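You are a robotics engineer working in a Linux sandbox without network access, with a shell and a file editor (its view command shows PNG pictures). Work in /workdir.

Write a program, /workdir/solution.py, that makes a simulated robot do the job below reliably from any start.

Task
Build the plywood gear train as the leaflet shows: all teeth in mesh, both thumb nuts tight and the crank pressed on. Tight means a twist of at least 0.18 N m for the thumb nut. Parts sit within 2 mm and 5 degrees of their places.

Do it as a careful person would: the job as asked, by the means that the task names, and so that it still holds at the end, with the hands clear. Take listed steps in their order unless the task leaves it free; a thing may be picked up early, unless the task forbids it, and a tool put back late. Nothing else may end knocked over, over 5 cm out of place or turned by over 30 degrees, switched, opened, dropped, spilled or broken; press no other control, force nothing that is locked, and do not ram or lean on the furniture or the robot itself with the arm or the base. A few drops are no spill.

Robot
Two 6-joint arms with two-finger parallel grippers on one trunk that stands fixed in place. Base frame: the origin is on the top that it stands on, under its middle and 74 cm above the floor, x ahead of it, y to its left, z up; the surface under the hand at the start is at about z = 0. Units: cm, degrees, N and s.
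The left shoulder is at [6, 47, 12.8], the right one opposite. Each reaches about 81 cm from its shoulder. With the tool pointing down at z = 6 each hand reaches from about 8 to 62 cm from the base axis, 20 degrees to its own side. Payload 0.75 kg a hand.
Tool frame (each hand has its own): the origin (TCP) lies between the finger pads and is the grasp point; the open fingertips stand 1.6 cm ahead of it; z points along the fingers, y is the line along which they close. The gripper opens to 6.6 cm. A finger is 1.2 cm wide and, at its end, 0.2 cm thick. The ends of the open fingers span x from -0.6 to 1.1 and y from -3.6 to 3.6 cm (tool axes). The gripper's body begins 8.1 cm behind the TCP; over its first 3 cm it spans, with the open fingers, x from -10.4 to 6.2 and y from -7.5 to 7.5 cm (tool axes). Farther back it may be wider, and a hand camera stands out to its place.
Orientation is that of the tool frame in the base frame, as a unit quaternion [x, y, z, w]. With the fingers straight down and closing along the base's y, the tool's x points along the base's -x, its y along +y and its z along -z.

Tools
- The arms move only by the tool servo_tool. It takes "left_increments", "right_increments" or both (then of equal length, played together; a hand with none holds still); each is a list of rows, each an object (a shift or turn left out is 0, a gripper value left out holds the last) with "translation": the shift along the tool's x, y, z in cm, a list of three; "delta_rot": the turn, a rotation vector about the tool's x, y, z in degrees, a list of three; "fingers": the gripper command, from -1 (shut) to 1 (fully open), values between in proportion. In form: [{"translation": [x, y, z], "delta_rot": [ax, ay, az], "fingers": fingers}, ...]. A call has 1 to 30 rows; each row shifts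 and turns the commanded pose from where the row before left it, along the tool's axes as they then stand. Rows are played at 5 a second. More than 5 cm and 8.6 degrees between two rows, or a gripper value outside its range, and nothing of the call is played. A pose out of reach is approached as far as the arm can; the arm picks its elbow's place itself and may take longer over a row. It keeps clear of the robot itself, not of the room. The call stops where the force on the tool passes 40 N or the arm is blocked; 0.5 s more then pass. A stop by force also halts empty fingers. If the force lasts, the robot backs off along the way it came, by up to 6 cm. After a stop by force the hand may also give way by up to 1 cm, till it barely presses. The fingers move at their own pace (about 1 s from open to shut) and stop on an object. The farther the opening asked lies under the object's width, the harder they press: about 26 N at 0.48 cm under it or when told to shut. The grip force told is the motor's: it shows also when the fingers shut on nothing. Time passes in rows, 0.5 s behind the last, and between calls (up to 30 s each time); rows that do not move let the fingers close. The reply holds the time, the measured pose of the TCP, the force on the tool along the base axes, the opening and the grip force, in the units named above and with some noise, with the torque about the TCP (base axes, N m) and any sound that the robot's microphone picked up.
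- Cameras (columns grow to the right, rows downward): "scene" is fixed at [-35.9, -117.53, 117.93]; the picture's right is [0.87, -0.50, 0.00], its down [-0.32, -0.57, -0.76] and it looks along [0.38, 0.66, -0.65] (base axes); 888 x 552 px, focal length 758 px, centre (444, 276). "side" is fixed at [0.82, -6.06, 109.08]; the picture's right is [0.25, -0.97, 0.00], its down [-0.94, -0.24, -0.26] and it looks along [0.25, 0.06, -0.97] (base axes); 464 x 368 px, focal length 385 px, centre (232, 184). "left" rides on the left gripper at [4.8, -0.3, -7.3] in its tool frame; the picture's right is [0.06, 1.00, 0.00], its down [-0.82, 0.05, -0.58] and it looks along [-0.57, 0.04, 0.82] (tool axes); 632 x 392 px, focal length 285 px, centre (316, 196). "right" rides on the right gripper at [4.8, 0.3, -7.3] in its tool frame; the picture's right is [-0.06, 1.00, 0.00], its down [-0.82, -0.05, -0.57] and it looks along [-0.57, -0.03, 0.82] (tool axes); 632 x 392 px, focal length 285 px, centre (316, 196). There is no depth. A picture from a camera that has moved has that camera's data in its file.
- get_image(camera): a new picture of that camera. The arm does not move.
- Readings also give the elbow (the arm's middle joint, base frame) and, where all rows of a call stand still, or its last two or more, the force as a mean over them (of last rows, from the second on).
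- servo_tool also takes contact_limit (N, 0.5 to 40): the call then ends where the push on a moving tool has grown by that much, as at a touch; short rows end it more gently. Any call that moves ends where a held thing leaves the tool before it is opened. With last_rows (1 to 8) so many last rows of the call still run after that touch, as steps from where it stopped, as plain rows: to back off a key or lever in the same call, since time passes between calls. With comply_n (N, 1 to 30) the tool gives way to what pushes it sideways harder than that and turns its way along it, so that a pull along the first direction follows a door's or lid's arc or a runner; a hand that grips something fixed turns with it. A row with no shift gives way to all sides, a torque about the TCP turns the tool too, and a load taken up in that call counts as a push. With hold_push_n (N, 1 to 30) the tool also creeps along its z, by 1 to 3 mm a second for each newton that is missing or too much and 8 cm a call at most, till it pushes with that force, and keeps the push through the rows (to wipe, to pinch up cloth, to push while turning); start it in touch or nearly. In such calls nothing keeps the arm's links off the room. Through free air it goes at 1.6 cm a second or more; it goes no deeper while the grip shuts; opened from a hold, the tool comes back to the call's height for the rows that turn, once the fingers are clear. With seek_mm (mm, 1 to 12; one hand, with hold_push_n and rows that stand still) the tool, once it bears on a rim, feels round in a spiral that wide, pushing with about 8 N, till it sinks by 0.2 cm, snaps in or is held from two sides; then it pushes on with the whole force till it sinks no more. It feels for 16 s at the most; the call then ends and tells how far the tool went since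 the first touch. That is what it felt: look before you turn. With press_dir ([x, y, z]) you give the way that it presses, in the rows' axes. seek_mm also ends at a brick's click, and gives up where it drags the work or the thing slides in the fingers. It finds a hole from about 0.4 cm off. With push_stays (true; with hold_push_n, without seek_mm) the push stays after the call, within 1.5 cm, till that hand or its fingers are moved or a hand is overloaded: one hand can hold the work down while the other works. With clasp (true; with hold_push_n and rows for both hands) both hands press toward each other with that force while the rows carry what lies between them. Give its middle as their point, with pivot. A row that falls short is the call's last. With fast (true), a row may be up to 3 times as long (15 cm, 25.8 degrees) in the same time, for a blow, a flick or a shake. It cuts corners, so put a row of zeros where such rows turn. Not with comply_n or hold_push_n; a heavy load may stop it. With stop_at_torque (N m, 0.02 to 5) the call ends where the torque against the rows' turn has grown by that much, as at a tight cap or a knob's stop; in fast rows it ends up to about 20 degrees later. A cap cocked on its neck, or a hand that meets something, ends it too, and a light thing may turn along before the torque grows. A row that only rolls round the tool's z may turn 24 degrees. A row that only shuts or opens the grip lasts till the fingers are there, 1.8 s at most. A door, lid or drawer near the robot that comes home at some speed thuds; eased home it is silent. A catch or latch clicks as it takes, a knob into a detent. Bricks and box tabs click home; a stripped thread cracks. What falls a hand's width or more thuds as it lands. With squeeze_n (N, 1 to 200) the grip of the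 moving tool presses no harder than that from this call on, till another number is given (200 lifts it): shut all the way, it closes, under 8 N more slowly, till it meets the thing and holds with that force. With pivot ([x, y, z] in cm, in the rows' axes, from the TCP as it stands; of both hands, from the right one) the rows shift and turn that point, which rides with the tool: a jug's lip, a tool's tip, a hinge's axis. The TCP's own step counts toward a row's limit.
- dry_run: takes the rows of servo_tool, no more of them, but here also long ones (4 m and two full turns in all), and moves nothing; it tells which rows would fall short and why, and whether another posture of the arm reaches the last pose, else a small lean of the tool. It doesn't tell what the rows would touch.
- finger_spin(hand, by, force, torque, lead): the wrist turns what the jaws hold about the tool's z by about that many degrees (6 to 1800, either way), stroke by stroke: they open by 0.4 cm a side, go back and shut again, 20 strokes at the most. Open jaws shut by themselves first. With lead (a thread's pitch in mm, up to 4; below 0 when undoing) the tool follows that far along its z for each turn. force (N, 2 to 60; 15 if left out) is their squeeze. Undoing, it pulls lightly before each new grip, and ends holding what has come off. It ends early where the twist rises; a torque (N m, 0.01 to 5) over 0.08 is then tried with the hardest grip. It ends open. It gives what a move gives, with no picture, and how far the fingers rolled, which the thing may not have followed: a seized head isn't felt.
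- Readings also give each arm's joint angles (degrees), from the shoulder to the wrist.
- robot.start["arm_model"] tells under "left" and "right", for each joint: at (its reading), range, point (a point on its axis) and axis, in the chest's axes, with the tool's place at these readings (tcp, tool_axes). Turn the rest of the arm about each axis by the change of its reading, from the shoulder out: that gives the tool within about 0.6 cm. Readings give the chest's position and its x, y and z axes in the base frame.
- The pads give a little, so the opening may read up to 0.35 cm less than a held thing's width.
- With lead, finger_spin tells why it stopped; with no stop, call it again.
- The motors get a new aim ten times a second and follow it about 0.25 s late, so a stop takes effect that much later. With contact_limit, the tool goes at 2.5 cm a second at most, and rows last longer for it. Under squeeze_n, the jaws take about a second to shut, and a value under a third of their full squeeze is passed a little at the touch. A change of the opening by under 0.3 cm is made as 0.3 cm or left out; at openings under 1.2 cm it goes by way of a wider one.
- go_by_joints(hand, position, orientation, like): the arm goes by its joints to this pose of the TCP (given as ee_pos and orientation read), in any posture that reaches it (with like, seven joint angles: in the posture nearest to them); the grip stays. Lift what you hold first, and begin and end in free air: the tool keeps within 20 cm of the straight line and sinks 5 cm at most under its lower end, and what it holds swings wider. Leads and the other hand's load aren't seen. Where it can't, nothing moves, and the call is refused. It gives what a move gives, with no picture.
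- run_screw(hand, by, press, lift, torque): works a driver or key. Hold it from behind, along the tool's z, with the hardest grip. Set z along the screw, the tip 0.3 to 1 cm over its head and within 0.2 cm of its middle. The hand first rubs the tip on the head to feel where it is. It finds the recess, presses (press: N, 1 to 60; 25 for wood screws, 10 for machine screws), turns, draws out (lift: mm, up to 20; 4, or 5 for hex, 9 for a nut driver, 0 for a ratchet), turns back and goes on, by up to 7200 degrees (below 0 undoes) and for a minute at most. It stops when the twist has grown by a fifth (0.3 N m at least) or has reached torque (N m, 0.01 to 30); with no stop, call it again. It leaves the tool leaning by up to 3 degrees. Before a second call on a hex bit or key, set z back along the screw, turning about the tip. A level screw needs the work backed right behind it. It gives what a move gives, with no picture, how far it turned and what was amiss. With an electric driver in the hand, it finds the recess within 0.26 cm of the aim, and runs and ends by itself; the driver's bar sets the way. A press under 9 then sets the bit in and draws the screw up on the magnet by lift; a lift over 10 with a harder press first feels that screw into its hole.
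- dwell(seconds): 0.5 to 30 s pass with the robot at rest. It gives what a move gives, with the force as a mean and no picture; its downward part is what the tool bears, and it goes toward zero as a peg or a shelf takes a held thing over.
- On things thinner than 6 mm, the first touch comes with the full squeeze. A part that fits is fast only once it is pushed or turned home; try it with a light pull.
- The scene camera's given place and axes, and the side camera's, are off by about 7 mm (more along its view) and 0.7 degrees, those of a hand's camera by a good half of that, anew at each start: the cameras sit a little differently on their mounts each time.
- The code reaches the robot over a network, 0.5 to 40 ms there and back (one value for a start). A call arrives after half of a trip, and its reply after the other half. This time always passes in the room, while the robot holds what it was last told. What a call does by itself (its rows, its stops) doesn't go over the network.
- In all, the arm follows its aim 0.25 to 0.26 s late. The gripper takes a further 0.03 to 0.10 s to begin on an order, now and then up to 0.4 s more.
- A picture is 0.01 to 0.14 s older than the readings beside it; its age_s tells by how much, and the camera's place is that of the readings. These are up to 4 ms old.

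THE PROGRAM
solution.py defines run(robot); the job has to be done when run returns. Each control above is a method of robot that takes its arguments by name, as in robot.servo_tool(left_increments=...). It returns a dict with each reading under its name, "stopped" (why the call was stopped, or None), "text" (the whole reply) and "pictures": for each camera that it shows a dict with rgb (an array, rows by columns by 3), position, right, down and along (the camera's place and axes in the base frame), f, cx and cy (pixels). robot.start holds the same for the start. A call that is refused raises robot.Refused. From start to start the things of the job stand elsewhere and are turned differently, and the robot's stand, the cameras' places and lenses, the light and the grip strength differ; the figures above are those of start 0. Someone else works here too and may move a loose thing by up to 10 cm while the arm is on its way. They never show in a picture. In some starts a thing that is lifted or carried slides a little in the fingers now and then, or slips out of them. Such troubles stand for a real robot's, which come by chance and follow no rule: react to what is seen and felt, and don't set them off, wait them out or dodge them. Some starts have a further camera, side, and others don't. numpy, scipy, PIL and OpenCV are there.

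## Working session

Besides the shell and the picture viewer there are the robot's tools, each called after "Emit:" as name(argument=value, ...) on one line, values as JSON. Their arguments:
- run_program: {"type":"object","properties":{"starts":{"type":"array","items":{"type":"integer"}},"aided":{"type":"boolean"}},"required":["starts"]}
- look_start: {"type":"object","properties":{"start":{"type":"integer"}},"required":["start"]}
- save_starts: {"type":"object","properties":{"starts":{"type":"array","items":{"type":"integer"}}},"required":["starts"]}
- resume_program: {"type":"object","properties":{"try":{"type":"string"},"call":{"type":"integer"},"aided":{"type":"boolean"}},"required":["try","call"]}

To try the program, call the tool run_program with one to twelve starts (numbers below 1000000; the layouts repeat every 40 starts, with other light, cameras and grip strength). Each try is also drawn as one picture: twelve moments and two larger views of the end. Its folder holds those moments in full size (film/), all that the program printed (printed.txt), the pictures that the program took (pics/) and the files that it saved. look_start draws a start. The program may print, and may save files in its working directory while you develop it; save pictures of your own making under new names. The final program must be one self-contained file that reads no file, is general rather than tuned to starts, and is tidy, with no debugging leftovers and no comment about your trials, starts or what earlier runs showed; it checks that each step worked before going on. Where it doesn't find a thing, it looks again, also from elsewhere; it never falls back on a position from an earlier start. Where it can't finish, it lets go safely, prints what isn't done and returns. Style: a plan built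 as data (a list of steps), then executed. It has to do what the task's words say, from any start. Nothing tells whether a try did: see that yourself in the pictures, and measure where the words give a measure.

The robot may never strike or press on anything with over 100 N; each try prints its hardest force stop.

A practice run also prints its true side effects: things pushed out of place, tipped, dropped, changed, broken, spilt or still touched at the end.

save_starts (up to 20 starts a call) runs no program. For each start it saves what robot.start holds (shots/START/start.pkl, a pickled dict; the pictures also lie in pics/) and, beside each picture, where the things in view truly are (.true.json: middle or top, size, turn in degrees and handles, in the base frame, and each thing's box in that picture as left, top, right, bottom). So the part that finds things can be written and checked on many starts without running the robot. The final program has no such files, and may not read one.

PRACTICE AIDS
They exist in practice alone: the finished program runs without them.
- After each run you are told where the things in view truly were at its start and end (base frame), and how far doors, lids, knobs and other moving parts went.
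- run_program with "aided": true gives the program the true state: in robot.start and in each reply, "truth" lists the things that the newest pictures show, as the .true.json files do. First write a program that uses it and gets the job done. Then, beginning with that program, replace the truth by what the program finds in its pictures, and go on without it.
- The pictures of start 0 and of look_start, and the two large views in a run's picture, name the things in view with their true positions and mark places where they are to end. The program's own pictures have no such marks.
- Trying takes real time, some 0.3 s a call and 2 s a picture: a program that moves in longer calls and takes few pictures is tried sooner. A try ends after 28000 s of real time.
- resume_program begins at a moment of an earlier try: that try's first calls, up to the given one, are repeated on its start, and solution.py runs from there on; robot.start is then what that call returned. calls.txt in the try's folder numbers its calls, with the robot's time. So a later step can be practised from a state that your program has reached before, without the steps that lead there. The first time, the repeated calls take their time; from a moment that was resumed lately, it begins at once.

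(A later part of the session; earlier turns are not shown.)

```bash
cd /workdir; cat src/p2_kit.py src/p3_arm.py
```

```text
from p1_vision import *

# ---------------------------------------------------------------- the kit

# The plate's frame lies on its top at the middle axle, x away from the robot. Pegs are (x, y, height of the tip).
PLATE_TOP = 1.8
AXLES = {"left axle": (0, 6.0, 5.1), "middle axle": (0, 0, 5.1), "right axle": (0, -5.6, 5.1),
         "front axle": (-5.889, 2.6, 2.6)}
STUDS = {"left stud": (0, 11.7, 5.7), "right stud": (0, -10.7, 5.7)}
PEGS = {**AXLES, **STUDS, "shaft": (-5.889, 2.6, 4.3), "both studs": (0, 0.5, 5.7)}


def rod(radius, low, high, colour, **more):
    return Lathe([(radius, low), (radius, high)], colour, **more)


def block(x_range, y_range, z_range, colour=None, **more):
    (near, far), (right, left) = x_range, y_range
    return Prism([(near, right), (far, right), (far, left), (near, left)], z_range, colour, None, **more)


def half_round(x, y, radius, facing):
    return list((x, y) + radius * radial(np.radians(facing + np.linspace(-90, 90, 7)))[:, :2])


def wheel(teeth, span, colour, crease, **more):
    flank = [(0.2 * teeth - 0.47, 0.30), (0.2 * teeth, 0.285), (0.2 * teeth + 0.38, 0.10)]
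    tooth = [(radius, -half, 0) for radius, half in flank] + [(radius, half, 0) for radius, half in flank[::-1]]
    outline = [(turn(Z, 360 * k / teeth) @ corner)[:2] for k in range(teeth) for corner in tooth]
    return Prism(outline, span, colour, "burnt", crease=crease, **more)


def double_gear(colour):
    return [wheel(20, (0, 0.6), colour, colour), wheel(10, (0.6, 1.8), BRIGHTER, colour, bores=[(0, 0, 0.415)])]


def tube(height, bore, colour):
    return [rod(1.0, 0, height, colour, bore=bore, top=BRIGHTER)]


def bridge_body():
    corners = [(0.3 * x, 11.5 * y) + 0.9 * radial(np.radians(start + np.linspace(0, 90, 5)))[:, :2]
               for x, y, start in ((1, 1, 0), (-1, 1, 90), (-1, -1, 180), (1, -1, 270))]
    rings = {"yellow": 5.5, "green": -0.5, "red": -6.1}
    bores = [(0, 11.2, 0.32), (0, -11.2, 0.32)] + [(0, y, 0.42) for y in rings.values()]
    return [Prism(np.vstack(corners), (0, 0.6), "bridge", "burnt", bores=bores, crease="bridge"),
            *(rod(0.93, 0.6, 0.605, colour, at=(0, y)) for colour, y in rings.items())]


def crank_body():
    return [rod(1.2, 0, 1.2, "orange", bore=0.61),
            Prism([(0.9, 0.8), (0.9, -0.8), *half_round(2.7, 0, 0.8, 0)], (0, 0.6), "burnt", "burnt", spacing=0.15),
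            rod(0.49, 0.6, 1.17, "wood", at=(2.7, 0)),
            Lathe([(0.49, 1.17), (0.8, 1.7), (0.8, 2.77), (0.6, 2.98)], "wood", at=(2.7, 0))]


PLATE = [block((-10.2, 5.19), (-13, 14), (-PLATE_TOP, 0), "plate", rounding=0.2),
         *(Lathe([(0.4, 0), (0.4, tip - 0.32), (0.2, tip)], "wood", at=(x, y)) for x, y, tip in AXLES.values()),
         *(rod(0.29, 0, tip, EITHER, at=(x, y)) for x, y, tip in STUDS.values())]
PLATE_TABS = [block((-4, -1), (-15.8, 16.8), (-PLATE_TOP, -1))]
BRIDGE_REST = [block((-1.5, 1.5), span, (-1.4, top)) for span, top in
               (((-7.5, 7.5), -0.9), ((-7.5, -5.5), 0), ((5.5, 7.5), 0))]
LEAFLET = [block((0.45 * height, 20), (-22, 22), (0, height + 3)) for height in range(0, 27, 3)]
UPRIGHT = np.eye(4)


@dataclass(eq=False)
class Kind:
    """A kind of part. Its frame lies on its underside, in its bore."""
    name: str
    body: list
    marks: list        # (colour, point); the first is the middle of the patch by which it is found
    patch: float       # area of that patch, cm2
    width: float       # between the pads
    grip: tuple        # lowest and highest height at which the pads hold it
    period: float = 0  # turn after which it looks the same; 0 if it is round
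    yaws: tuple = tuple(range(0, 360, 15))  # ways the hand may face, in its frame
    rests: tuple = (UPRIGHT,)               # ways it may lie on a level top
    offsets: tuple = (0,)                   # where along its y the hand may take it
    fallen: tuple = (0, 1.05, 2.0)          # x, z and width of the grip by which it is stood up

    @property
    def radius(self):
        return max(solid.radius + length(solid.pose[:2, 3]) for solid in self.body)

    @property
    def height(self):
        return max(solid.span[1] for solid in self.body)

    @cached_property
    def points(self):
        return np.vstack([carry(solid.pose, solid.points[::1 + len(solid.points) // 40] + height * Z)
                          for solid in self.body for height in solid.span])


def on_its_side(radius, roll=0):
    return frame((0, 0, radius), turn(X, 90) @ turn(Z, roll))


KINDS = {kind.name: kind for kind in (
    Kind("short spacer", tube(1.1, 0.416, "brown"), [("brown", (0, 0, 0.6))], 3.2, 2.0, (0.25, 1.1)),
    Kind("tall spacer", tube(2.2, 0.416, "brown"), [("brown", (0, 0, 1.1))], 4.2, 2.0, (0.7, 2.2)),
    Kind("pillar", tube(4.1, 0.33, "black"), [("black", (0, 0, 2.0))], 6.0, 2.0, (2.95, 4.1)),
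    Kind("yellow gear", double_gear("yellow"), [("yellow", (0, 0, 0.9))], 42, 4.55, (0.85, 1.8), 36,
         tuple(range(0, 360, 36))),
    Kind("green gear", double_gear("green"), [("green", (0, 0, 0.9))], 42, 4.55, (0.85, 1.8), 36,
         tuple(range(0, 360, 36))),
    Kind("red gear", [wheel(18, (0, 0.6), "red", "red"), rod(1.1, 0.6, 1.8, None, bore=0.415)],
         [("red", (0, 0, 0.7))], 38, 2.2, (0.85, 1.8), 20),
    Kind("blue gear", [wheel(14, (0, 0.6), "blue", "blue"), rod(1.1, 0.6, 3.05, None),
                       Lathe([(0.61, 3.05), (0.61, 3.97), (0.43, 4.3)], "wood")],
         [("blue", (0, 0, 0.7))], 22, 2.2, (1.3, 2.8), 360 / 14),
    Kind("bridge", bridge_body(), [("green", (0, -0.5, 0.6)), ("yellow", (0.65, 5.5, 0.6)), ("red", (0.65, -6.1, 0.6)),
                                   ("bridge", (0, 9, 0.6)), ("bridge", (0, -9, 0.6))], 2.0, 2.4, (-0.35, 0.6), 360,
         (90, 270), (frame((0, 0, 1.4)),), (-2.8, 0, 2.8)),
    Kind("thumb nut", [Prism(1.4 * radial(np.radians(np.arange(0, 360, 30)))[:, :2], (0.1, 1.3), "yellow", "yellow",
                             bores=[(0, 0, 0.32)], spacing=0.17, crease=BRIGHTER)],
         [("yellow", (0, 0, 0.8))], 6.0, 2.7, (0.3, 1.3), 30, tuple(range(15, 360, 30))),
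    Kind("crank", crank_body(), [("orange", (0, 0, 0.6)), ("wood", (2.7, 0, 2.3)), ("wood", (2.7, 0, 1.7))],
         3.5, 2.4, (0.2, 1.2), 360, (0, 180), (on_its_side(1.2, -8), on_its_side(1.2, 188), UPRIGHT),
         fallen=(1.15, 1.05, 4.7)),
)}


@dataclass(eq=False)
class Part:
    kind: Kind
    pose: np.ndarray
    trust: float = 0.0

    @property
    def solids(self):
        return placed(self.kind.body, self.pose)

    @property
    def upright(self):
        return self.pose[2, 2] > 0.9
from p2_kit import *

# ---------------------------------------------------------------- the arms

UPPER_ARM, FOREARM, HAND = 30.59, 30.0, 20.0
FULL_OPENING = 6.6
WORTH_REVERSING = np.radians([0.2, 0.2, 0.25, 0, 0, 0.2])  # least motion for which a joint is turned back
FINGERTIP = np.array([0.28, 0, 1.62])
FINGER_EDGES = (((0.77, 0.22, 1.62), (1.35, 1.39, -1.2), (1, 1, 1), 12),
                ((-0.2, -0.01, 1.62), (-1.75, 0.42, -2.7), (0, -1, 0), 16),
                ((0.77, 0, 1.62), (-0.2, -0.01, 1.62), (0, -1, 0), 6))
FINGER_HULLS = ([(0.77, 0, 1.62), (0.77, 0.22, 1.62), (-0.2, 0, 1.62), (2.0, 2.7, -4.3), (-2.6, 0.65, -5),
                 (-2, 6, -4.3), (2.0, 0.5, -4.3)],
                [(2.9, 0.5, -4.6), (2.9, 3.2, -4.6), (-2.6, 0.65, -5), (-2, 9, -5)])
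FIXTURES = [(rod(radius, 0, height, None), frame((x, y, 0))) for x, y, radius, height in (
    (0, 0, 4.6, 8), (0, 0, 3, 90), (6, 47, 10, 2), (6, -47, 10, 2), (6, 47, 6, 14), (6, -47, 6, 14))]


def on_fingers(points, opening):
    """Points given from one pad's plane, for each of the two fingers."""
    return [(np.array(points, float) + (0, opening / 2, 0)) * (1, side, 1) for side in (1, -1)]


def hand_points(opening):
    """Points on the outside of the hand, with room to spare round its body."""
    finger = [(0.28 + x * (0.5 + 0.33 * back), y * (0.25 + 0.45 * back), 1.62 - back)
              for back in (0, 0.8, 1.7, 2.7, 3.8, 5, 6.3) for x in (-1, 0, 1) for y in (0, 1)]
    rail = [(x, y, -7.2) for x in (-3.5, 0, 3.5) for y in np.linspace(-8, 8, 9)]
    housings = [(x, y, z) for x in (-11, -8.5, -6, 5, 6.8) for y in (-3.5, -1.2, 1.2, 3.5) for z in (-7.4, -11.5)]
    wrist = [(x, y, z) for x in (-4, 4) for y in (-4, 4) for z in (-16, -21)]
    return np.vstack([*on_fingers(finger, opening), rail, housings, wrist])


def camera_pose(picture):
    axes = np.array([picture["right"], picture["down"], picture["along"]]).T
    return frame(picture["position"], Rotation.from_matrix(axes).as_matrix())


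class Posture:
    """How an arm stands, elbow up, to hold its tool at a pose."""

    def __init__(self, shoulder, pose):
        tip, pointing = pose[:3, 3], pose[:3, 2]
        wrist = tip - HAND * pointing
        line = wrist - shoulder
        self.span, self.radius = length(line), length(line[:2])
        side = unit(cross(Z, line))
        cosine = (UPPER_ARM ** 2 + self.span ** 2 - FOREARM ** 2) / (2 * UPPER_ARM * self.span)
        elbow = shoulder + UPPER_ARM * rot(-side * np.arccos(min(cosine, 0.999))) @ unit(line)
        forearm = unit(wrist - elbow)
        hinge = unit(cross(forearm, pointing))
        axes = np.array([Z, side, side, forearm, hinge, pointing])
        pivots = np.array([shoulder, shoulder, elbow, wrist, wrist, wrist])
        self.jacobian = np.vstack([cross(axes, tip - pivots).T, axes.T])
        self.wrist_axes = np.array([cross(hinge, pointing), hinge, pointing]).T
        self.bend, self.twist = angle_between(forearm, pointing), angle_between(hinge, side)
        self.roll = heading(self.wrist_axes.T @ pose[:3, 0])
        # By so much friction holds each joint behind its aim; at the shoulder it grows with the load.
        self.play = np.radians([0.22, 0.13 + 0.0115 * self.radius, 0.5, 0.07, 0.12, 0.27])

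    def joint_motion(self, pose, start):
        return np.linalg.solve(self.jacobian, difference(pose, start))

    @property
    def possible(self):
        return (17 < self.span < 58.4 and self.radius > 10 and 22 < self.bend < 120
                and self.twist < 70 and abs(self.roll) < 155)


class Misreading:
    """Learns how far a hand truly lies from its reading: a Gaussian process over what its camera has told."""

    FIXED = np.r_[[0.4] * 3, np.radians([3] * 3), [0.4] * 3, np.radians(1)]
    LOCAL = np.r_[[0.2] * 3, np.radians([0.6] * 3)]
    NOISE = np.r_[[0.02] * 3, np.radians([0.08, 0.08, 0.3])]

    def __init__(self, shoulder):
        self.shoulder, self.samples = shoulder, []

    def describe(self, pose):
        """What errors fixed in the wrist and in the room do at a pose, and where the pose lies among others."""
        posture, basis = Posture(self.shoulder, pose), np.zeros((6, 10))
        basis[:3, :3] = basis[3:, 3:6] = posture.wrist_axes
        basis[:3, 6:9], basis[:, 9] = np.eye(3), np.r_[cross(Z, pose[:3, 3] - 30 * X), Z]
        return basis * self.FIXED, np.r_[pose[:3, 3] / 25, pose[:3, 2] / 0.6, posture.roll / 200]

    def kernel(self, some, others):
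        (bases, spots), (other_bases, other_spots) = (map(np.array, zip(*items)) for items in (some, others))
        near = np.exp(-0.5 * np.sum((spots[:, None] - other_spots) ** 2, 2))
        return np.vstack(bases) @ np.vstack(other_bases).T + np.kron(near, np.diag(self.LOCAL ** 2))

    def learn(self, reading, true, covariance):
        noise = 2 * covariance + np.diag(self.NOISE ** 2)
        self.samples = self.samples[-60:] + [(self.describe(reading), difference(true, reading), noise)]
        self.known, errors, noises = zip(*self.samples)
        spread = self.kernel(self.known, self.known) + block_diag(*noises)
        self.weights = np.linalg.solve(spread, np.concatenate(errors))

    def at(self, pose):
        return self.kernel([self.describe(pose)], self.known) @ self.weights if self.samples else np.zeros(6)


class Arm:
    """One arm with its hand and camera. Poses are true ones unless they are called readings."""

    def __init__(self, robot, side):
        self.robot, self.side, self.sign = robot, side, 1 if side == "left" else -1
        self.shoulder = np.array([6, 47 * self.sign, 12.8])
        self.misreading = Misreading(self.shoulder)
        self.note(robot.start)
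        self.aim = self.reading  # what the motors were last told, as far as it is known
        self.mount = inv(self.reading) @ camera_pose(robot.start["pictures"][side])
        self.white = np.ones(3)
        self.held, self.hold = None, None  # the part in the hand, and its pose in the tool's frame

    def note(self, reply):
        side = self.side
        self.reading = frame(reply[side + "_ee_pos"], Rotation.from_quat(reply[side + "_orientation"]).as_matrix())
        self.opening, self.force = reply[side + "_width"], np.array(reply[side + "_contact_force"])
        return reply

    @property
    def pose(self):
        return self.true_pose(self.reading)

    def true_pose(self, reading):
        return nudged(reading, self.misreading.at(reading))

    def reading_for(self, pose):
        return nudged(pose, -self.misreading.at(nudged(pose, -self.misreading.at(pose))))

    def polar(self, pose):
        """A pose as bearing and distance from the shoulder, height, lean and roll."""
        offset = pose[:3, 3] - self.shoulder
        axes = turn(Z, -heading(offset)) @ pose[:3, :3] @ DOWN
        lean = unit(cross(Z, axes[:, 2])) * np.radians(angle_between(Z, axes[:, 2]))
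        return np.r_[heading(offset), length(offset[:2]), offset[2], lean[:2], heading(rot(-lean) @ axes[:, 0])]

    def from_polar(self, values):
        bearing, distance, height, lean_x, lean_y, roll = values
        facing = turn(Z, bearing)
        axes = facing @ rot((lean_x, lean_y, 0)) @ turn(Z, roll) @ DOWN
        return frame(self.shoulder + facing @ (distance, 0, height), axes)

    def route(self, start, goal, step=3.6):
        """The poses on the way from start to goal, swinging about the shoulder, a row apart."""
        a, b = self.polar(start), self.polar(goal)
        change = np.abs(b - a)
        way = length([np.radians(change[0]) * max(a[1], b[1]), change[1], change[2]])
        turning = length([abs(b[0] + b[5] - a[0] - a[5]), np.degrees(length(change[3:5]))])
        count = int(max(way / step, turning / 6.6, change[0] / 6.6)) + 1
        return [self.from_polar(values) for values in np.linspace(a, b, count + 1)[1:]]

    def play(self, rows, **options):
        return self.note(self.robot.servo_tool(**{self.side + "_increments": rows}, **options))

    def lead(self, aims, step, opening=None):
        """Takes the motors' aim through poses, in rows of at most so many cm."""
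        rows = []
        for aim in aims:
            change = difference(aim, self.aim)
            count = int(max(length(change[:3]) / step, np.degrees(length(change[3:])) / min(2.5 * step, 8))) + 1
            for _ in range(count):
                before, self.aim = self.aim, nudged(self.aim, change / count)
                row = inv(before) @ self.aim
                rows.append({"translation": row[:3, 3].tolist(), "delta_rot": np.degrees(rotvec(row[:3, :3])).tolist()})
        if opening is not None:
            rows[0].update(finger_row(opening))
        for first in range(0, len(rows), 30):
            stopped = self.play(rows[first:first + 30])["stopped"]
            if stopped:
                self.aim = self.reading
                raise Trouble(f"the {self.side} arm was stopped: {stopped}")

    def move(self, *poses, step=3.6, opening=None):
        """Goes through poses and comes to rest at the last, aiming ahead by what friction holds the joints back."""
        readings, aims = [self.reading], []
        for pose in poses:
            readings += self.route(readings[-1], self.reading_for(pose), step)
        lag = Posture(self.shoulder, self.reading).joint_motion(self.aim, self.reading)
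        for last, reading in zip(readings, readings[1:]):
            posture = Posture(self.shoulder, reading)
            motion = posture.joint_motion(reading, last)
            lag = np.clip(np.where(np.abs(motion) > 0.001, np.sign(motion), lag), -posture.play, posture.play)
            aims.append(nudged(reading, posture.jacobian @ lag))
        self.lead(aims + aims[-1:] * int(step > 1.2), 4.8, opening)
        if apart(readings[0], readings[-1])[0] > 8:
            self.aim = nudged(self.reading, posture.jacobian @ (0.8 * lag))

    def shift(self, vector, step=1.0):
        self.move(shifted(self.pose, vector), step=step)

    def inch(self, pose, point):
        """A slow step that brings a point of the tool to where a pose would put it.

        The big joints have much play. Where one would have to turn back by little, the wrist does its part."""
        posture, goal = Posture(self.shoulder, self.reading), self.reading_for(pose)
        motion, lag = (posture.joint_motion(other, self.reading) for other in (goal, self.aim))
        used = (motion * lag > 0.4 * np.abs(motion) * posture.play) | (np.abs(motion) >= WORTH_REVERSING)
        effect = posture.jacobian.copy()
        effect[:3] += cross(effect[3:].T, self.reading[:3, :3] @ point).T
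        effect *= np.array([[30], [30], [6], [90], [90], [150]])
        motion, wanted = np.zeros(6), effect @ motion
        motion[used] = np.linalg.lstsq(effect[:, used], wanted, rcond=None)[0]
        way = np.sign(motion) * (np.abs(motion) > 0.0005)
        lag = np.where(way, way * np.clip(way * lag, posture.play, 1.6 * posture.play),
                       np.clip(lag, -1.3 * posture.play, 1.3 * posture.play))
        self.lead([nudged(self.reading, posture.jacobian @ joints) for joints in (lag, lag + motion)], 0.2)

    def error(self, pose, points):
        """How far points that ride with the tool lie from where a pose would put them; height counts little."""
        return np.linalg.norm((carry(pose, points) - carry(self.pose, points)) * (1, 1, 0.3), axis=1).max()

    def settle(self, pose, points, near, tries=8):
        """Corrects the hand's pose till the points lie near their places."""
        for _ in range(tries):
            LOG('  settle', round(self.error(pose, points), 3), difference(self.pose, pose) * [1, 1, 1, 57, 57, 57])  # DEV
            if self.error(pose, points) < near:
                break
            self.inch(pose, np.mean(points, axis=0))

    def set_fingers(self, opening, **options):
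        return self.play([finger_row(opening)], **options)

    def photograph(self):
        picture = self.robot.get_image(camera=self.side)["pictures"][self.side]
        return Shot(picture, self.reading, self.opening)

    def view_of(self, shot):
        tool = self.true_pose(shot.reading)
        view = View(shot.picture, self.white, tool @ self.mount)
        for hull in FINGER_HULLS:
            for points in on_fingers(hull, shot.opening):
                view.cover(carry(tool, points))
        return view

    def refit_hold(self, shot):
        """Sees how the part lies in the hand. Returns whether it is there."""
        view = self.view_of(shot).seen_from(self.mount)
        fit = fit_body(view, self.held.kind.body, self.hold, [0.3, 0.08, 0.25, 1, 3, 3], (16, 8, 4, 3))
        DEBUG("hold", view, fit, None)  # DEV
        LOG('  hold', fit.count, round(fit.support, 2), difference(fit.pose, self.hold) * [1, 1, 1, 57, 57, 57], np.sqrt(np.diag(fit.covariance)) * [1, 1, 1, 57, 57, 57])  # DEV
        if fit.support > 0.5:
            self.hold = fit.pose
        return fit.support > 0.5

    def calibrate(self, shots):
        """Takes the camera's white from the table top, and its place on the hand from the fingers' edges."""
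        table = np.array([[(x, y, 0) for x in range(8, 50)] for y in range(-40, 40)], float)
        greys = []
        for view in map(self.view_of, shots):
            pixels = view.pixels(table)
            greys.append(view.colours(pixels)[view.shows(pixels)])
        self.white = self.white * np.median(np.vstack(greys), axis=0)
        at_camera, fits = frame(self.mount[:3, 3]), []
        for shot in shots:
            lines = [(start, end, np.multiply(out, (1, side, 1)), count) for *ends, out, count in FINGER_EDGES
                     for (start, end), side in zip(on_fingers(ends, shot.opening), (1, -1))]
            fits.append(Fit(View(shot.picture, self.white, self.mount), [([Lines(lines, "black")], inv(at_camera), False)],
                            at_camera, [0.5, 0.5, 0.5, 0.25, 0.25, 0.25], (40, 22, 10, 4, 3)))
        best = max(fit.support for fit in fits)
        if best < 0.6:
            raise Trouble(f"the {self.side} camera does not show its fingers")
        step = np.median([difference(fit.pose, at_camera) for fit in fits if fit.support > best - 0.1], axis=0)
        self.mount = at_camera @ inv(nudged(at_camera, step)) @ self.mount


@dataclass
class Shot:
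    picture: dict
    reading: np.ndarray
    opening: float


def finger_row(opening):
    return {"fingers": float(np.clip(2 * opening / FULL_OPENING - 1, -1, 1))}
```

```bash
cd /workdir; cat src/p4_bench.py src/p5_ways.py
```

```text
from p3_arm import *

# ---------------------------------------------------------------- what lies where

NEEDED = {"pillar": 2, "thumb nut": 2}


class Bench:
    """What the cameras have shown of the plate, the leaflet and the parts."""

    def __init__(self):
        self.plate = self.leaflet = self.rest = None
        self.loose, self.mounted = [], []

    def obstacles(self, but=None):
        solids = FIXTURES + [item for part in self.loose + self.mounted if part is not but for item in part.solids]
        for body, pose in ((PLATE + PLATE_TABS, self.plate), (LEAFLET, self.leaflet), (BRIDGE_REST, self.rest)):
            solids += placed(body, pose) if pose is not None else []
        return solids

    def find_plate(self, shots):
        """Finds the plate from each arm's shots, and with it how each hand is misread."""
        sights = []
        for arm, taken in shots.items():
            patch = find_patch([arm.view_of(shot) for shot in taken], "plate", PLATE_TOP, 15.4, 27)
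            for shot in taken if patch is not None else ():
                tip = frame(shot.reading[:3, 3])
                model = inv(tip) @ patch @ frame((2.5, -0.5, 0))
                fit = Fit(arm.view_of(shot), [(PLATE, model, False)], tip, [2, 2, 0.7, 4, 4, 4], (40, 24, 12, 6, 3))
                DEBUG("plate0", fit.view, fit, None)  # DEV
                if fit.support > 0.7 and fit.count > 380:
                    sights.append((arm, shot.reading, fit.pose @ model, fit.covariance))
        if {sight[0] for sight in sights} != set(shots):
            return
        first = sights[0][2]
        plate = frame((*first[:2, 3], PLATE_TOP), turn(Z, heading(first[:3, 0])))
        # What the turned wrists do not explain is an error in the plate's place.
        rows, errors, weights = [np.diag([0.15] * 3 + [20] * 6)], [np.zeros(9)], np.r_[[3] * 3, [120] * 3]
        for arm, reading, seen, _ in sights:
            row = np.zeros((6, 9))
            row[:2, :2], row[:, 2] = np.eye(2), np.r_[cross(Z, reading[:3, 3] - plate[:3, 3]), Z]
            column = 3 + 3 * list(shots).index(arm)
            row[3:, column:column + 3] = Posture(arm.shoulder, reading).wrist_axes
            rows.append(row * weights[:, None])
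            errors.append(difference(plate @ inv(seen) @ reading, reading) * weights)
        x, y, yaw = np.linalg.lstsq(np.vstack(rows), np.concatenate(errors), rcond=None)[0][:3]
        self.plate = nudged(plate, np.array([-x, -y, 0, 0, 0, -yaw]))
        for arm, reading, seen, covariance in sights:
            arm.misreading.learn(reading, self.plate @ inv(seen) @ reading, covariance)

    def find_leaflet(self, views):
        patch = find_patch(views, "paper", 0, 3, 42)
        if patch is not None:
            self.leaflet = patch @ frame((-1.5, 0, 0))

    def locate(self, arm, shot):
        """The view of a shot, set right by the plate and what is mounted on it if enough of them shows."""
        view, tool = arm.view_of(shot), arm.true_pose(shot.reading)
        tip, held = frame(tool[:3, 3]), placed(arm.held.kind.body, tool @ arm.hold) if arm.held else []
        model = [(PLATE, inv(tip) @ self.plate, False)]
        model += [(part.kind.body, inv(tip) @ part.pose, part.kind.period > 0) for part in self.mounted]
        fit = Fit(view, model, tip, [0.4, 0.4, 0.4, 1, 1, 1], (14, 7, 3), held)
        DEBUG("locate", view, fit, None)  # DEV
        if fit.support < 0.5 or fit.count < 50:
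            return view, False
        LOG('  locate', fit.count, round(fit.support, 2), difference(tip, fit.pose) * [1, 1, 1, 57, 57, 57], np.sqrt(np.diag(fit.covariance)) * [1, 1, 1, 57, 57, 57], np.degrees(fit.spins[fit.spins != 0]))  # DEV
        for part, spin in zip(self.mounted, fit.spins[1:]):
            part.pose = spun(part.pose, np.degrees(spin))
        correction = tip @ inv(fit.pose)
        arm.misreading.learn(shot.reading, correction @ tool, fit.covariance)
        return view.seen_from(correction @ view.pose), True

    def ground(self, view, pixel, height):
        """Where a mark so high above the plate or the table lies, and the level under it."""
        point = view.on_level(pixel, PLATE_TOP + height)
        if PLATE[0].room(carry(inv(self.plate), [point]) * (1, 1, 0) - Z * 0.5)[0] < 0:
            return point, PLATE_TOP
        return view.on_level(pixel, height), 0.0

    def guesses(self, view, kind, pixel, area):
        """The poses worth trying for a part whose first mark is a patch in the picture."""
        colours, marks = zip(*kind.marks)
        spins = np.arange(0, kind.period or 1, 4.5 if kind.period < 360 else 6)
        scored = []
        for rest in kind.rests:
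            point, level = self.ground(view, pixel, carry(rest, marks[0])[2])
            local = carry(inv(view.pose), point)
            size = area * local[2] ** 3 / length(local) / view.f ** 2 / kind.patch
            if not (0.35 < size < 2.0 and -4 < point[0] < 68 and abs(point[1]) < 62 and length(local) < 60):
                continue
            if hidden(point[None], view.eye, self.backdrop(), 0.1).any():
                continue
            for spin in spins:
                pose = frame(axes=turn(Z, spin)) @ rest
                pose = shifted(pose, point - carry(pose, marks[0]))
                points = carry(pose, marks)
                score = sum(view.vote(point[None, None], colour).item() for colour, point in zip(colours, points))
                scored.append((score if len(marks) > 1 else 1, pose))
        scored.sort(key=lambda item: -item[0])
        return [pose for score, pose in scored[:8 if len(marks) == 1 else 4] if score > 0.2 * len(marks)]

    def backdrop(self):
        """Solids whose colours could be taken for a loose part's."""
        solids = FIXTURES + placed(PLATE[1:], self.plate) + [item for part in self.mounted for item in part.solids]
        return solids + (placed(LEAFLET, shifted(self.leaflet, X)) if self.leaflet is not None else [])

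    def sightings(self, view, kinds):
        """The loose parts of these kinds in a view; no two overlap."""
        found, blockers = [], placed(PLATE, self.plate) + [item for part in self.mounted for item in part.solids]
        for kind in kinds:
            for pixel, area in view.blobs(kind.marks[0][0]):
                fits = []
                for guess in self.guesses(view, kind, pixel, area):
                    reach = int(np.clip(0.9 * view.f / length(guess[:3, 3] - view.eye), 5, 16))
                    fits.append(fit_body(view, kind.body, guess, [0.8, 0.8, 0.25, 1, 1, 8], (reach, 4), blockers))
                if fits:
                    best = max(fits, key=lambda fit: fit.count * fit.support)
                    fit = fit_body(view, kind.body, best.pose, [0.5, 0.5, 0.15, 0.7, 0.7, 5], (4, 3), blockers)
                    DEBUG('sight', view, fit, kind)  # DEV
                    if fit.support > 0.55 and fit.count > 22:
                        found.append(Part(kind, fit.pose, fit.support - length(fit.pose[:3, 3] - view.eye) / 100))
        kept = without_overlaps(found)
        for part in kept:
            rivals = [other.trust for other in found if other.kind is not part.kind and overlap(part, other)]
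            part.trust -= 1.5 * max(0, max(rivals, default=-1) + 0.2 - part.trust)
        return kept

    def refit(self, view, part):
        """Looks for a loose part close to where it is thought to lie. Returns whether it is there."""
        kind, blockers = part.kind, self.obstacles(but=part)[len(FIXTURES):]
        blockers = [(solid, pose) for solid, pose in blockers if length(pose[:3, 3] - part.pose[:3, 3]) < 15]
        spins = (0,) if kind.period in (0, 360) else np.arange(0, kind.period, 6)
        fits = [fit_body(view, kind.body, spun(part.pose, spin), [0.8, 0.8, 0.3, 1, 1, 5], (20, 10, 4), blockers)
                for spin in wrap(np.array(spins), kind.period or 360)]
        best = max(fits, key=lambda fit: fit.count * fit.support)
        fit = fit_body(view, kind.body, best.pose, [0.4, 0.4, 0.3, 1, 1, 4], (5, 3), blockers)
        DEBUG("refit", view, fit, kind)  # DEV
        LOG('  refit', fit.count, round(fit.support, 2), difference(fit.pose, part.pose) * [1, 1, 1, 57, 57, 57], fit.pose[:3, 3])  # DEV
        if fit.support > 0.6 and fit.count > 30:
            part.pose = fit.pose
        return part.pose is fit.pose

    def wanted(self):
        """How many parts of each kind are yet to be mounted."""
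        counts = {kind: NEEDED.get(name, 1) - sum(part.kind is kind for part in self.mounted)
                  for name, kind in KINDS.items()}
        return {kind: count for kind, count in counts.items() if count > 0}

    def missing(self):
        return [kind for kind, count in self.wanted().items() if sum(part.kind is kind for part in self.loose) < count]

    def register(self, view):
        """Takes note of the loose parts in a view, and returns them."""
        wanted = self.wanted()
        seen = self.sightings(view, wanted)
        stale = [part for part in self.loose if any(new.kind is part.kind and overlap(new, part)
                                                    and new.trust > part.trust - 0.15 for new in seen)]
        parts, self.loose = without_overlaps(seen + [part for part in self.loose if part not in stale]), []
        for kind, count in wanted.items():
            self.loose += [part for part in parts if part.kind is kind][:count]
        for part in self.loose:
            if part.kind.name == "bridge" and self.rest is None:
                self.rest = part.pose
        return [part for part in seen if part in self.loose]


def overlap(part, other):
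    """Whether two parts would lie in each other."""
    return any(solid.room((carry(inv(pose), [carry(b.pose, b.kind.marks[0][1])]) * (1, 1, 0)) + Z * solid.span[0])[0] < 0.7
               for a, b in ((part, other), (other, part)) for solid, pose in a.solids)


def without_overlaps(parts):
    """The parts that no better seen one is in the way of, the best first."""
    kept = []
    for part in sorted(parts, key=lambda part: -part.trust - 0.02 * part.kind.radius):
        if not any(overlap(part, other) for other in kept):
            kept.append(part)
    return kept
from p4_bench import *

# ---------------------------------------------------------------- choosing grips and ways

TRAVEL = 9.3       # height that the hand and its load keep on their way
BACK_OFF = 6.0     # from so far behind its grip the hand looks at a part
TABLE = placed([block((-100, 200), (-200, 200), (-50, -0.1))], UPRIGHT)
TILTS = (0, 10, 20, 30, 40, 47, -12, -22, -30)


def clearance(poses, points, obstacles):
    """For each pose of the tool, the least room between points that ride with it and the obstacles."""
    cloud = np.vstack([carry(pose, points) for pose in poses])
    room = np.min([solid.room(carry(inv(pose), cloud)) for solid, pose in obstacles], axis=0)
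    return room.reshape(len(poses), -1).min(1)


def raised(tool, points):
    """The tool's pose at the height for travelling."""
    return shifted(tool, Z * max(0.0, TRAVEL - carry(tool, points)[:, 2].min()))


def backed(tool, distance):
    return tool @ frame((0, 0, -distance))


def span_of(part):
    """The width of a part between the pads, and the opening with which the hand comes and goes."""
    width = part.kind.width if part.upright else part.kind.fallen[2]
    return width, min(width + 1.5, FULL_OPENING)


def grips(part, tilt, offset=0.0, yaws=None):
    """Poses of the tool that hold a part as it lies."""
    kind, (sine, cosine) = part.kind, np.abs(radial(np.radians(tilt))[1::-1])
    if part.upright:
        (low, high), base, yaws = kind.grip, levelled(part.pose), yaws or kind.yaws
    else:
        place = carry(part.pose, (kind.fallen[0], 0, kind.fallen[1]))
        base = frame((*place[:2], part.pose[2, 3] - kind.body[0].radius), turn(Z, heading(part.pose[:3, 2])))
        (low, high), yaws = (0.2, 2.0), (0, 180)
    depth = min(0.65, (high - low) / 2)
    pad = FINGERTIP * (kind.name != "thumb nut", 0, 1) - depth * Z
    point = np.array([0, offset, low + depth * cosine + 0.49 * sine])
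    return [base @ frame(point - attitude(yaw, tilt) @ pad, attitude(yaw, tilt)) for yaw in yaws]


def cheapest(arm, tools, opening, obstacles, load=(), approach=(0,)):
    """The cost of the easiest of some poses of the tool, and its number; the cost is infinite if none will do."""
    hand, costs = hand_points(opening), np.full(len(tools), np.inf)
    points = np.vstack([hand, *load])
    for k, tool in enumerate(tools):
        posture = Posture(arm.shoulder, tool)
        if posture.possible and all(Posture(arm.shoulder, raised(backed(tool, back), points)).possible
                                    for back in {0, approach[-1]}):
            costs[k] = ((posture.roll / 110) ** 2 + (posture.twist / 50) ** 2 + angle_between(tool[:3, 2], -Z) / 20
                        + max(0, posture.span - 52) / 5 + apart(tool, arm.reading)[1] / 150)
    chosen = np.flatnonzero(np.isfinite(costs))
    if len(chosen):
        room = clearance([backed(tools[k], back) for k in chosen for back in approach], hand, obstacles + TABLE)
        room = room.reshape(len(chosen), -1).min(1)
        costs[chosen] += np.where(room < 0.3, np.inf, 6 * np.maximum(0, 1.2 - room))
    return costs.min(), int(costs.argmin())


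@dataclass
class Transfer:
    """How one arm brings a part to one of some goals."""
    cost: float
    arm: Arm
    part: Part
    tilt: float
    offset: float
    yaws: tuple
    goals: list

    def grip(self, obstacles):
        """The cost of the best grip on the part where it now lies, and that grip."""
        tools = grips(self.part, self.tilt, self.offset, self.yaws)
        cost, k = cheapest(self.arm, tools, span_of(self.part)[1], obstacles, approach=(0, 3, BACK_OFF))
        return cost, tools[k]


def transfers(arms, part, obstacles, tilts):
    """The ways to take a part, each with the part's pose in the hand."""
    kind = part.kind
    groups = [(yaw,) for yaw in kind.yaws] if kind.period == 360 and part.upright else [None]
    for arm, tilt, offset, yaws in product(arms, tilts, kind.offsets, groups):
        transfer = Transfer(0, arm, part, tilt, offset, yaws, [])
        transfer.cost, tool = transfer.grip(obstacles)
        if np.isfinite(transfer.cost):
            yield transfer, inv(tool) @ part.pose


def best_transfer(options, goals, obstacles):
    """The easiest of the ways to take a part that also gets it to a goal, or None."""
    best = None
    for transfer, hold in sorted(options, key=lambda option: option[0].cost):
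        if best and transfer.cost > best.cost:
            break
        part, tools = transfer.part, [goal @ inv(hold) for goal in goals]
        cost = transfer.cost + abs(transfer.offset) / 3 + cheapest(
            transfer.arm, tools, span_of(part)[1], obstacles, [carry(hold, part.kind.points)])[0]
        if cost < (best.cost if best else np.inf):
            best = replace(transfer, cost=cost, goals=goals)
    return best


def standing_poses(part, spot):
    """Poses in which a part may be let go to stand at a spot. One that has lain on its side may still lean."""
    leans = (0,) if part.upright else (-19, 19)
    return [frame(spot + Z * part.kind.body[0].radius * abs(np.sin(np.radians(lean))), turn(Z, spin) @ turn(X, lean))
            for spin in range(0, 360, 15) for lean in leans]


def free_spots(part, goal, arms, obstacles):
    """Free places on the table, those first that suit the arm nearest to the part and the one nearest to its goal."""
    spots = np.array([(x, y, 0) for x in range(8, 58, 3) for y in range(-42, 43, 3)], float)
    spots = spots[clearance(list(map(frame, spots)), [0.1 * Z], obstacles) > part.kind.radius + 2.5]
    users = [min(arms, key=lambda arm: length(arm.shoulder - pose[:3, 3])) for pose in (part.pose, goal)]
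    return sorted(spots, key=lambda spot: length(spot - goal[:3, 3]) / 8 + sum(
        max(0, abs(length(spot - arm.shoulder) - 40) - 8) ** 2 / 8 for arm in users))


def plan_transfer(arms, part, goals, tilts, obstacles):
    """The next transfer of a part: to a goal, or to a free spot from which it gets there more easily. Or None."""
    def onward(pose, targets, allowed):
        return best_transfer(transfers(arms, Part(part.kind, pose), obstacles, allowed), targets, obstacles)

    direct = best_transfer(transfers(arms, part, obstacles, tilts), goals, obstacles) if part.upright else None
    if direct and direct.cost < 5 or part.kind.name == "bridge":
        return direct
    options, spots = list(transfers(arms, part, obstacles, TILTS)), free_spots(part, goals[0], arms, obstacles)
    plans = [(direct.cost - 4, direct)] if direct else []
    steep = [(transfer, hold) for transfer, hold in options if angle_between(hold[:3, 2], -Z) < 68]
    for spot in spots[:60:1 if part.upright else 3]:
        first = best_transfer(steep, standing_poses(part, spot), obstacles)
        second = first and onward(frame(spot, goals[0][:3, :3]), goals, tilts)
        if second:
            plans.append((first.cost + second.cost, first))
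        if len(plans) > 3:
            break
    # Where a fallen part cannot be stood up as it lies, it is first laid somewhere else.
    for spot, spin in product(spots[:80:4], range(0, 360, 45)) if not plans and not part.upright else ():
        lying = frame(spot + Z * part.kind.body[0].radius, turn(Z, spin) @ part.pose[:3, :3])
        second = onward(lying, standing_poses(part, spot), (40, -30))
        first = second and best_transfer(options, [lying], obstacles)
        if first:
            plans.append((first.cost + 2 * second.cost, first))
        if len(plans) > 5:
            break
    return min(plans, key=lambda plan: plan[0])[1] if plans else None


def way_to(arm, goal, obstacles):
    """Poses that lead a hand and its load to a goal: up, across, and down."""
    points = np.vstack([hand_points(FULL_OPENING)] + ([carry(arm.hold, arm.held.kind.points)] if arm.held else []))
    tall = [(solid, pose) for solid, pose in obstacles if solid.span[1] > 8]
    ends = [raised(pose, points) for pose in (arm.pose, goal)]
    enough, ways = min(2.5, clearance(ends, points, tall).min() - 0.2), []
    for pull, lift in ((0, 0), (0, 4), (6, 0), (6, 5), (12, 5), (-6, 5), (12, 12), (18, 8)):
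        vias = [arm.from_polar(arm.polar(end) + (0, -pull, lift, 0, 0, 0)) for end in ends] if pull or lift else []
        way = [ends[0], *vias, ends[1]]
        poses = [pose for start, end in zip(way, way[1:]) for pose in arm.route(start, end)]
        room = min(clearance(poses, points, tall).min(), enough)
        room -= 3 * (not all(Posture(arm.shoulder, pose).possible for pose in poses[2:-2]))
        room -= max(0, TRAVEL - 0.8 - min(carry(pose, points)[:, 2].min() for pose in poses))
        ways.append((room, way))
        if room >= enough:
            break
    way = [arm.pose] + max(ways, key=lambda item: item[0])[1] + [goal]
    return [pose for before, pose in zip(way, way[1:-1]) if max(apart(before, pose)) > 0.3] + [goal]
```

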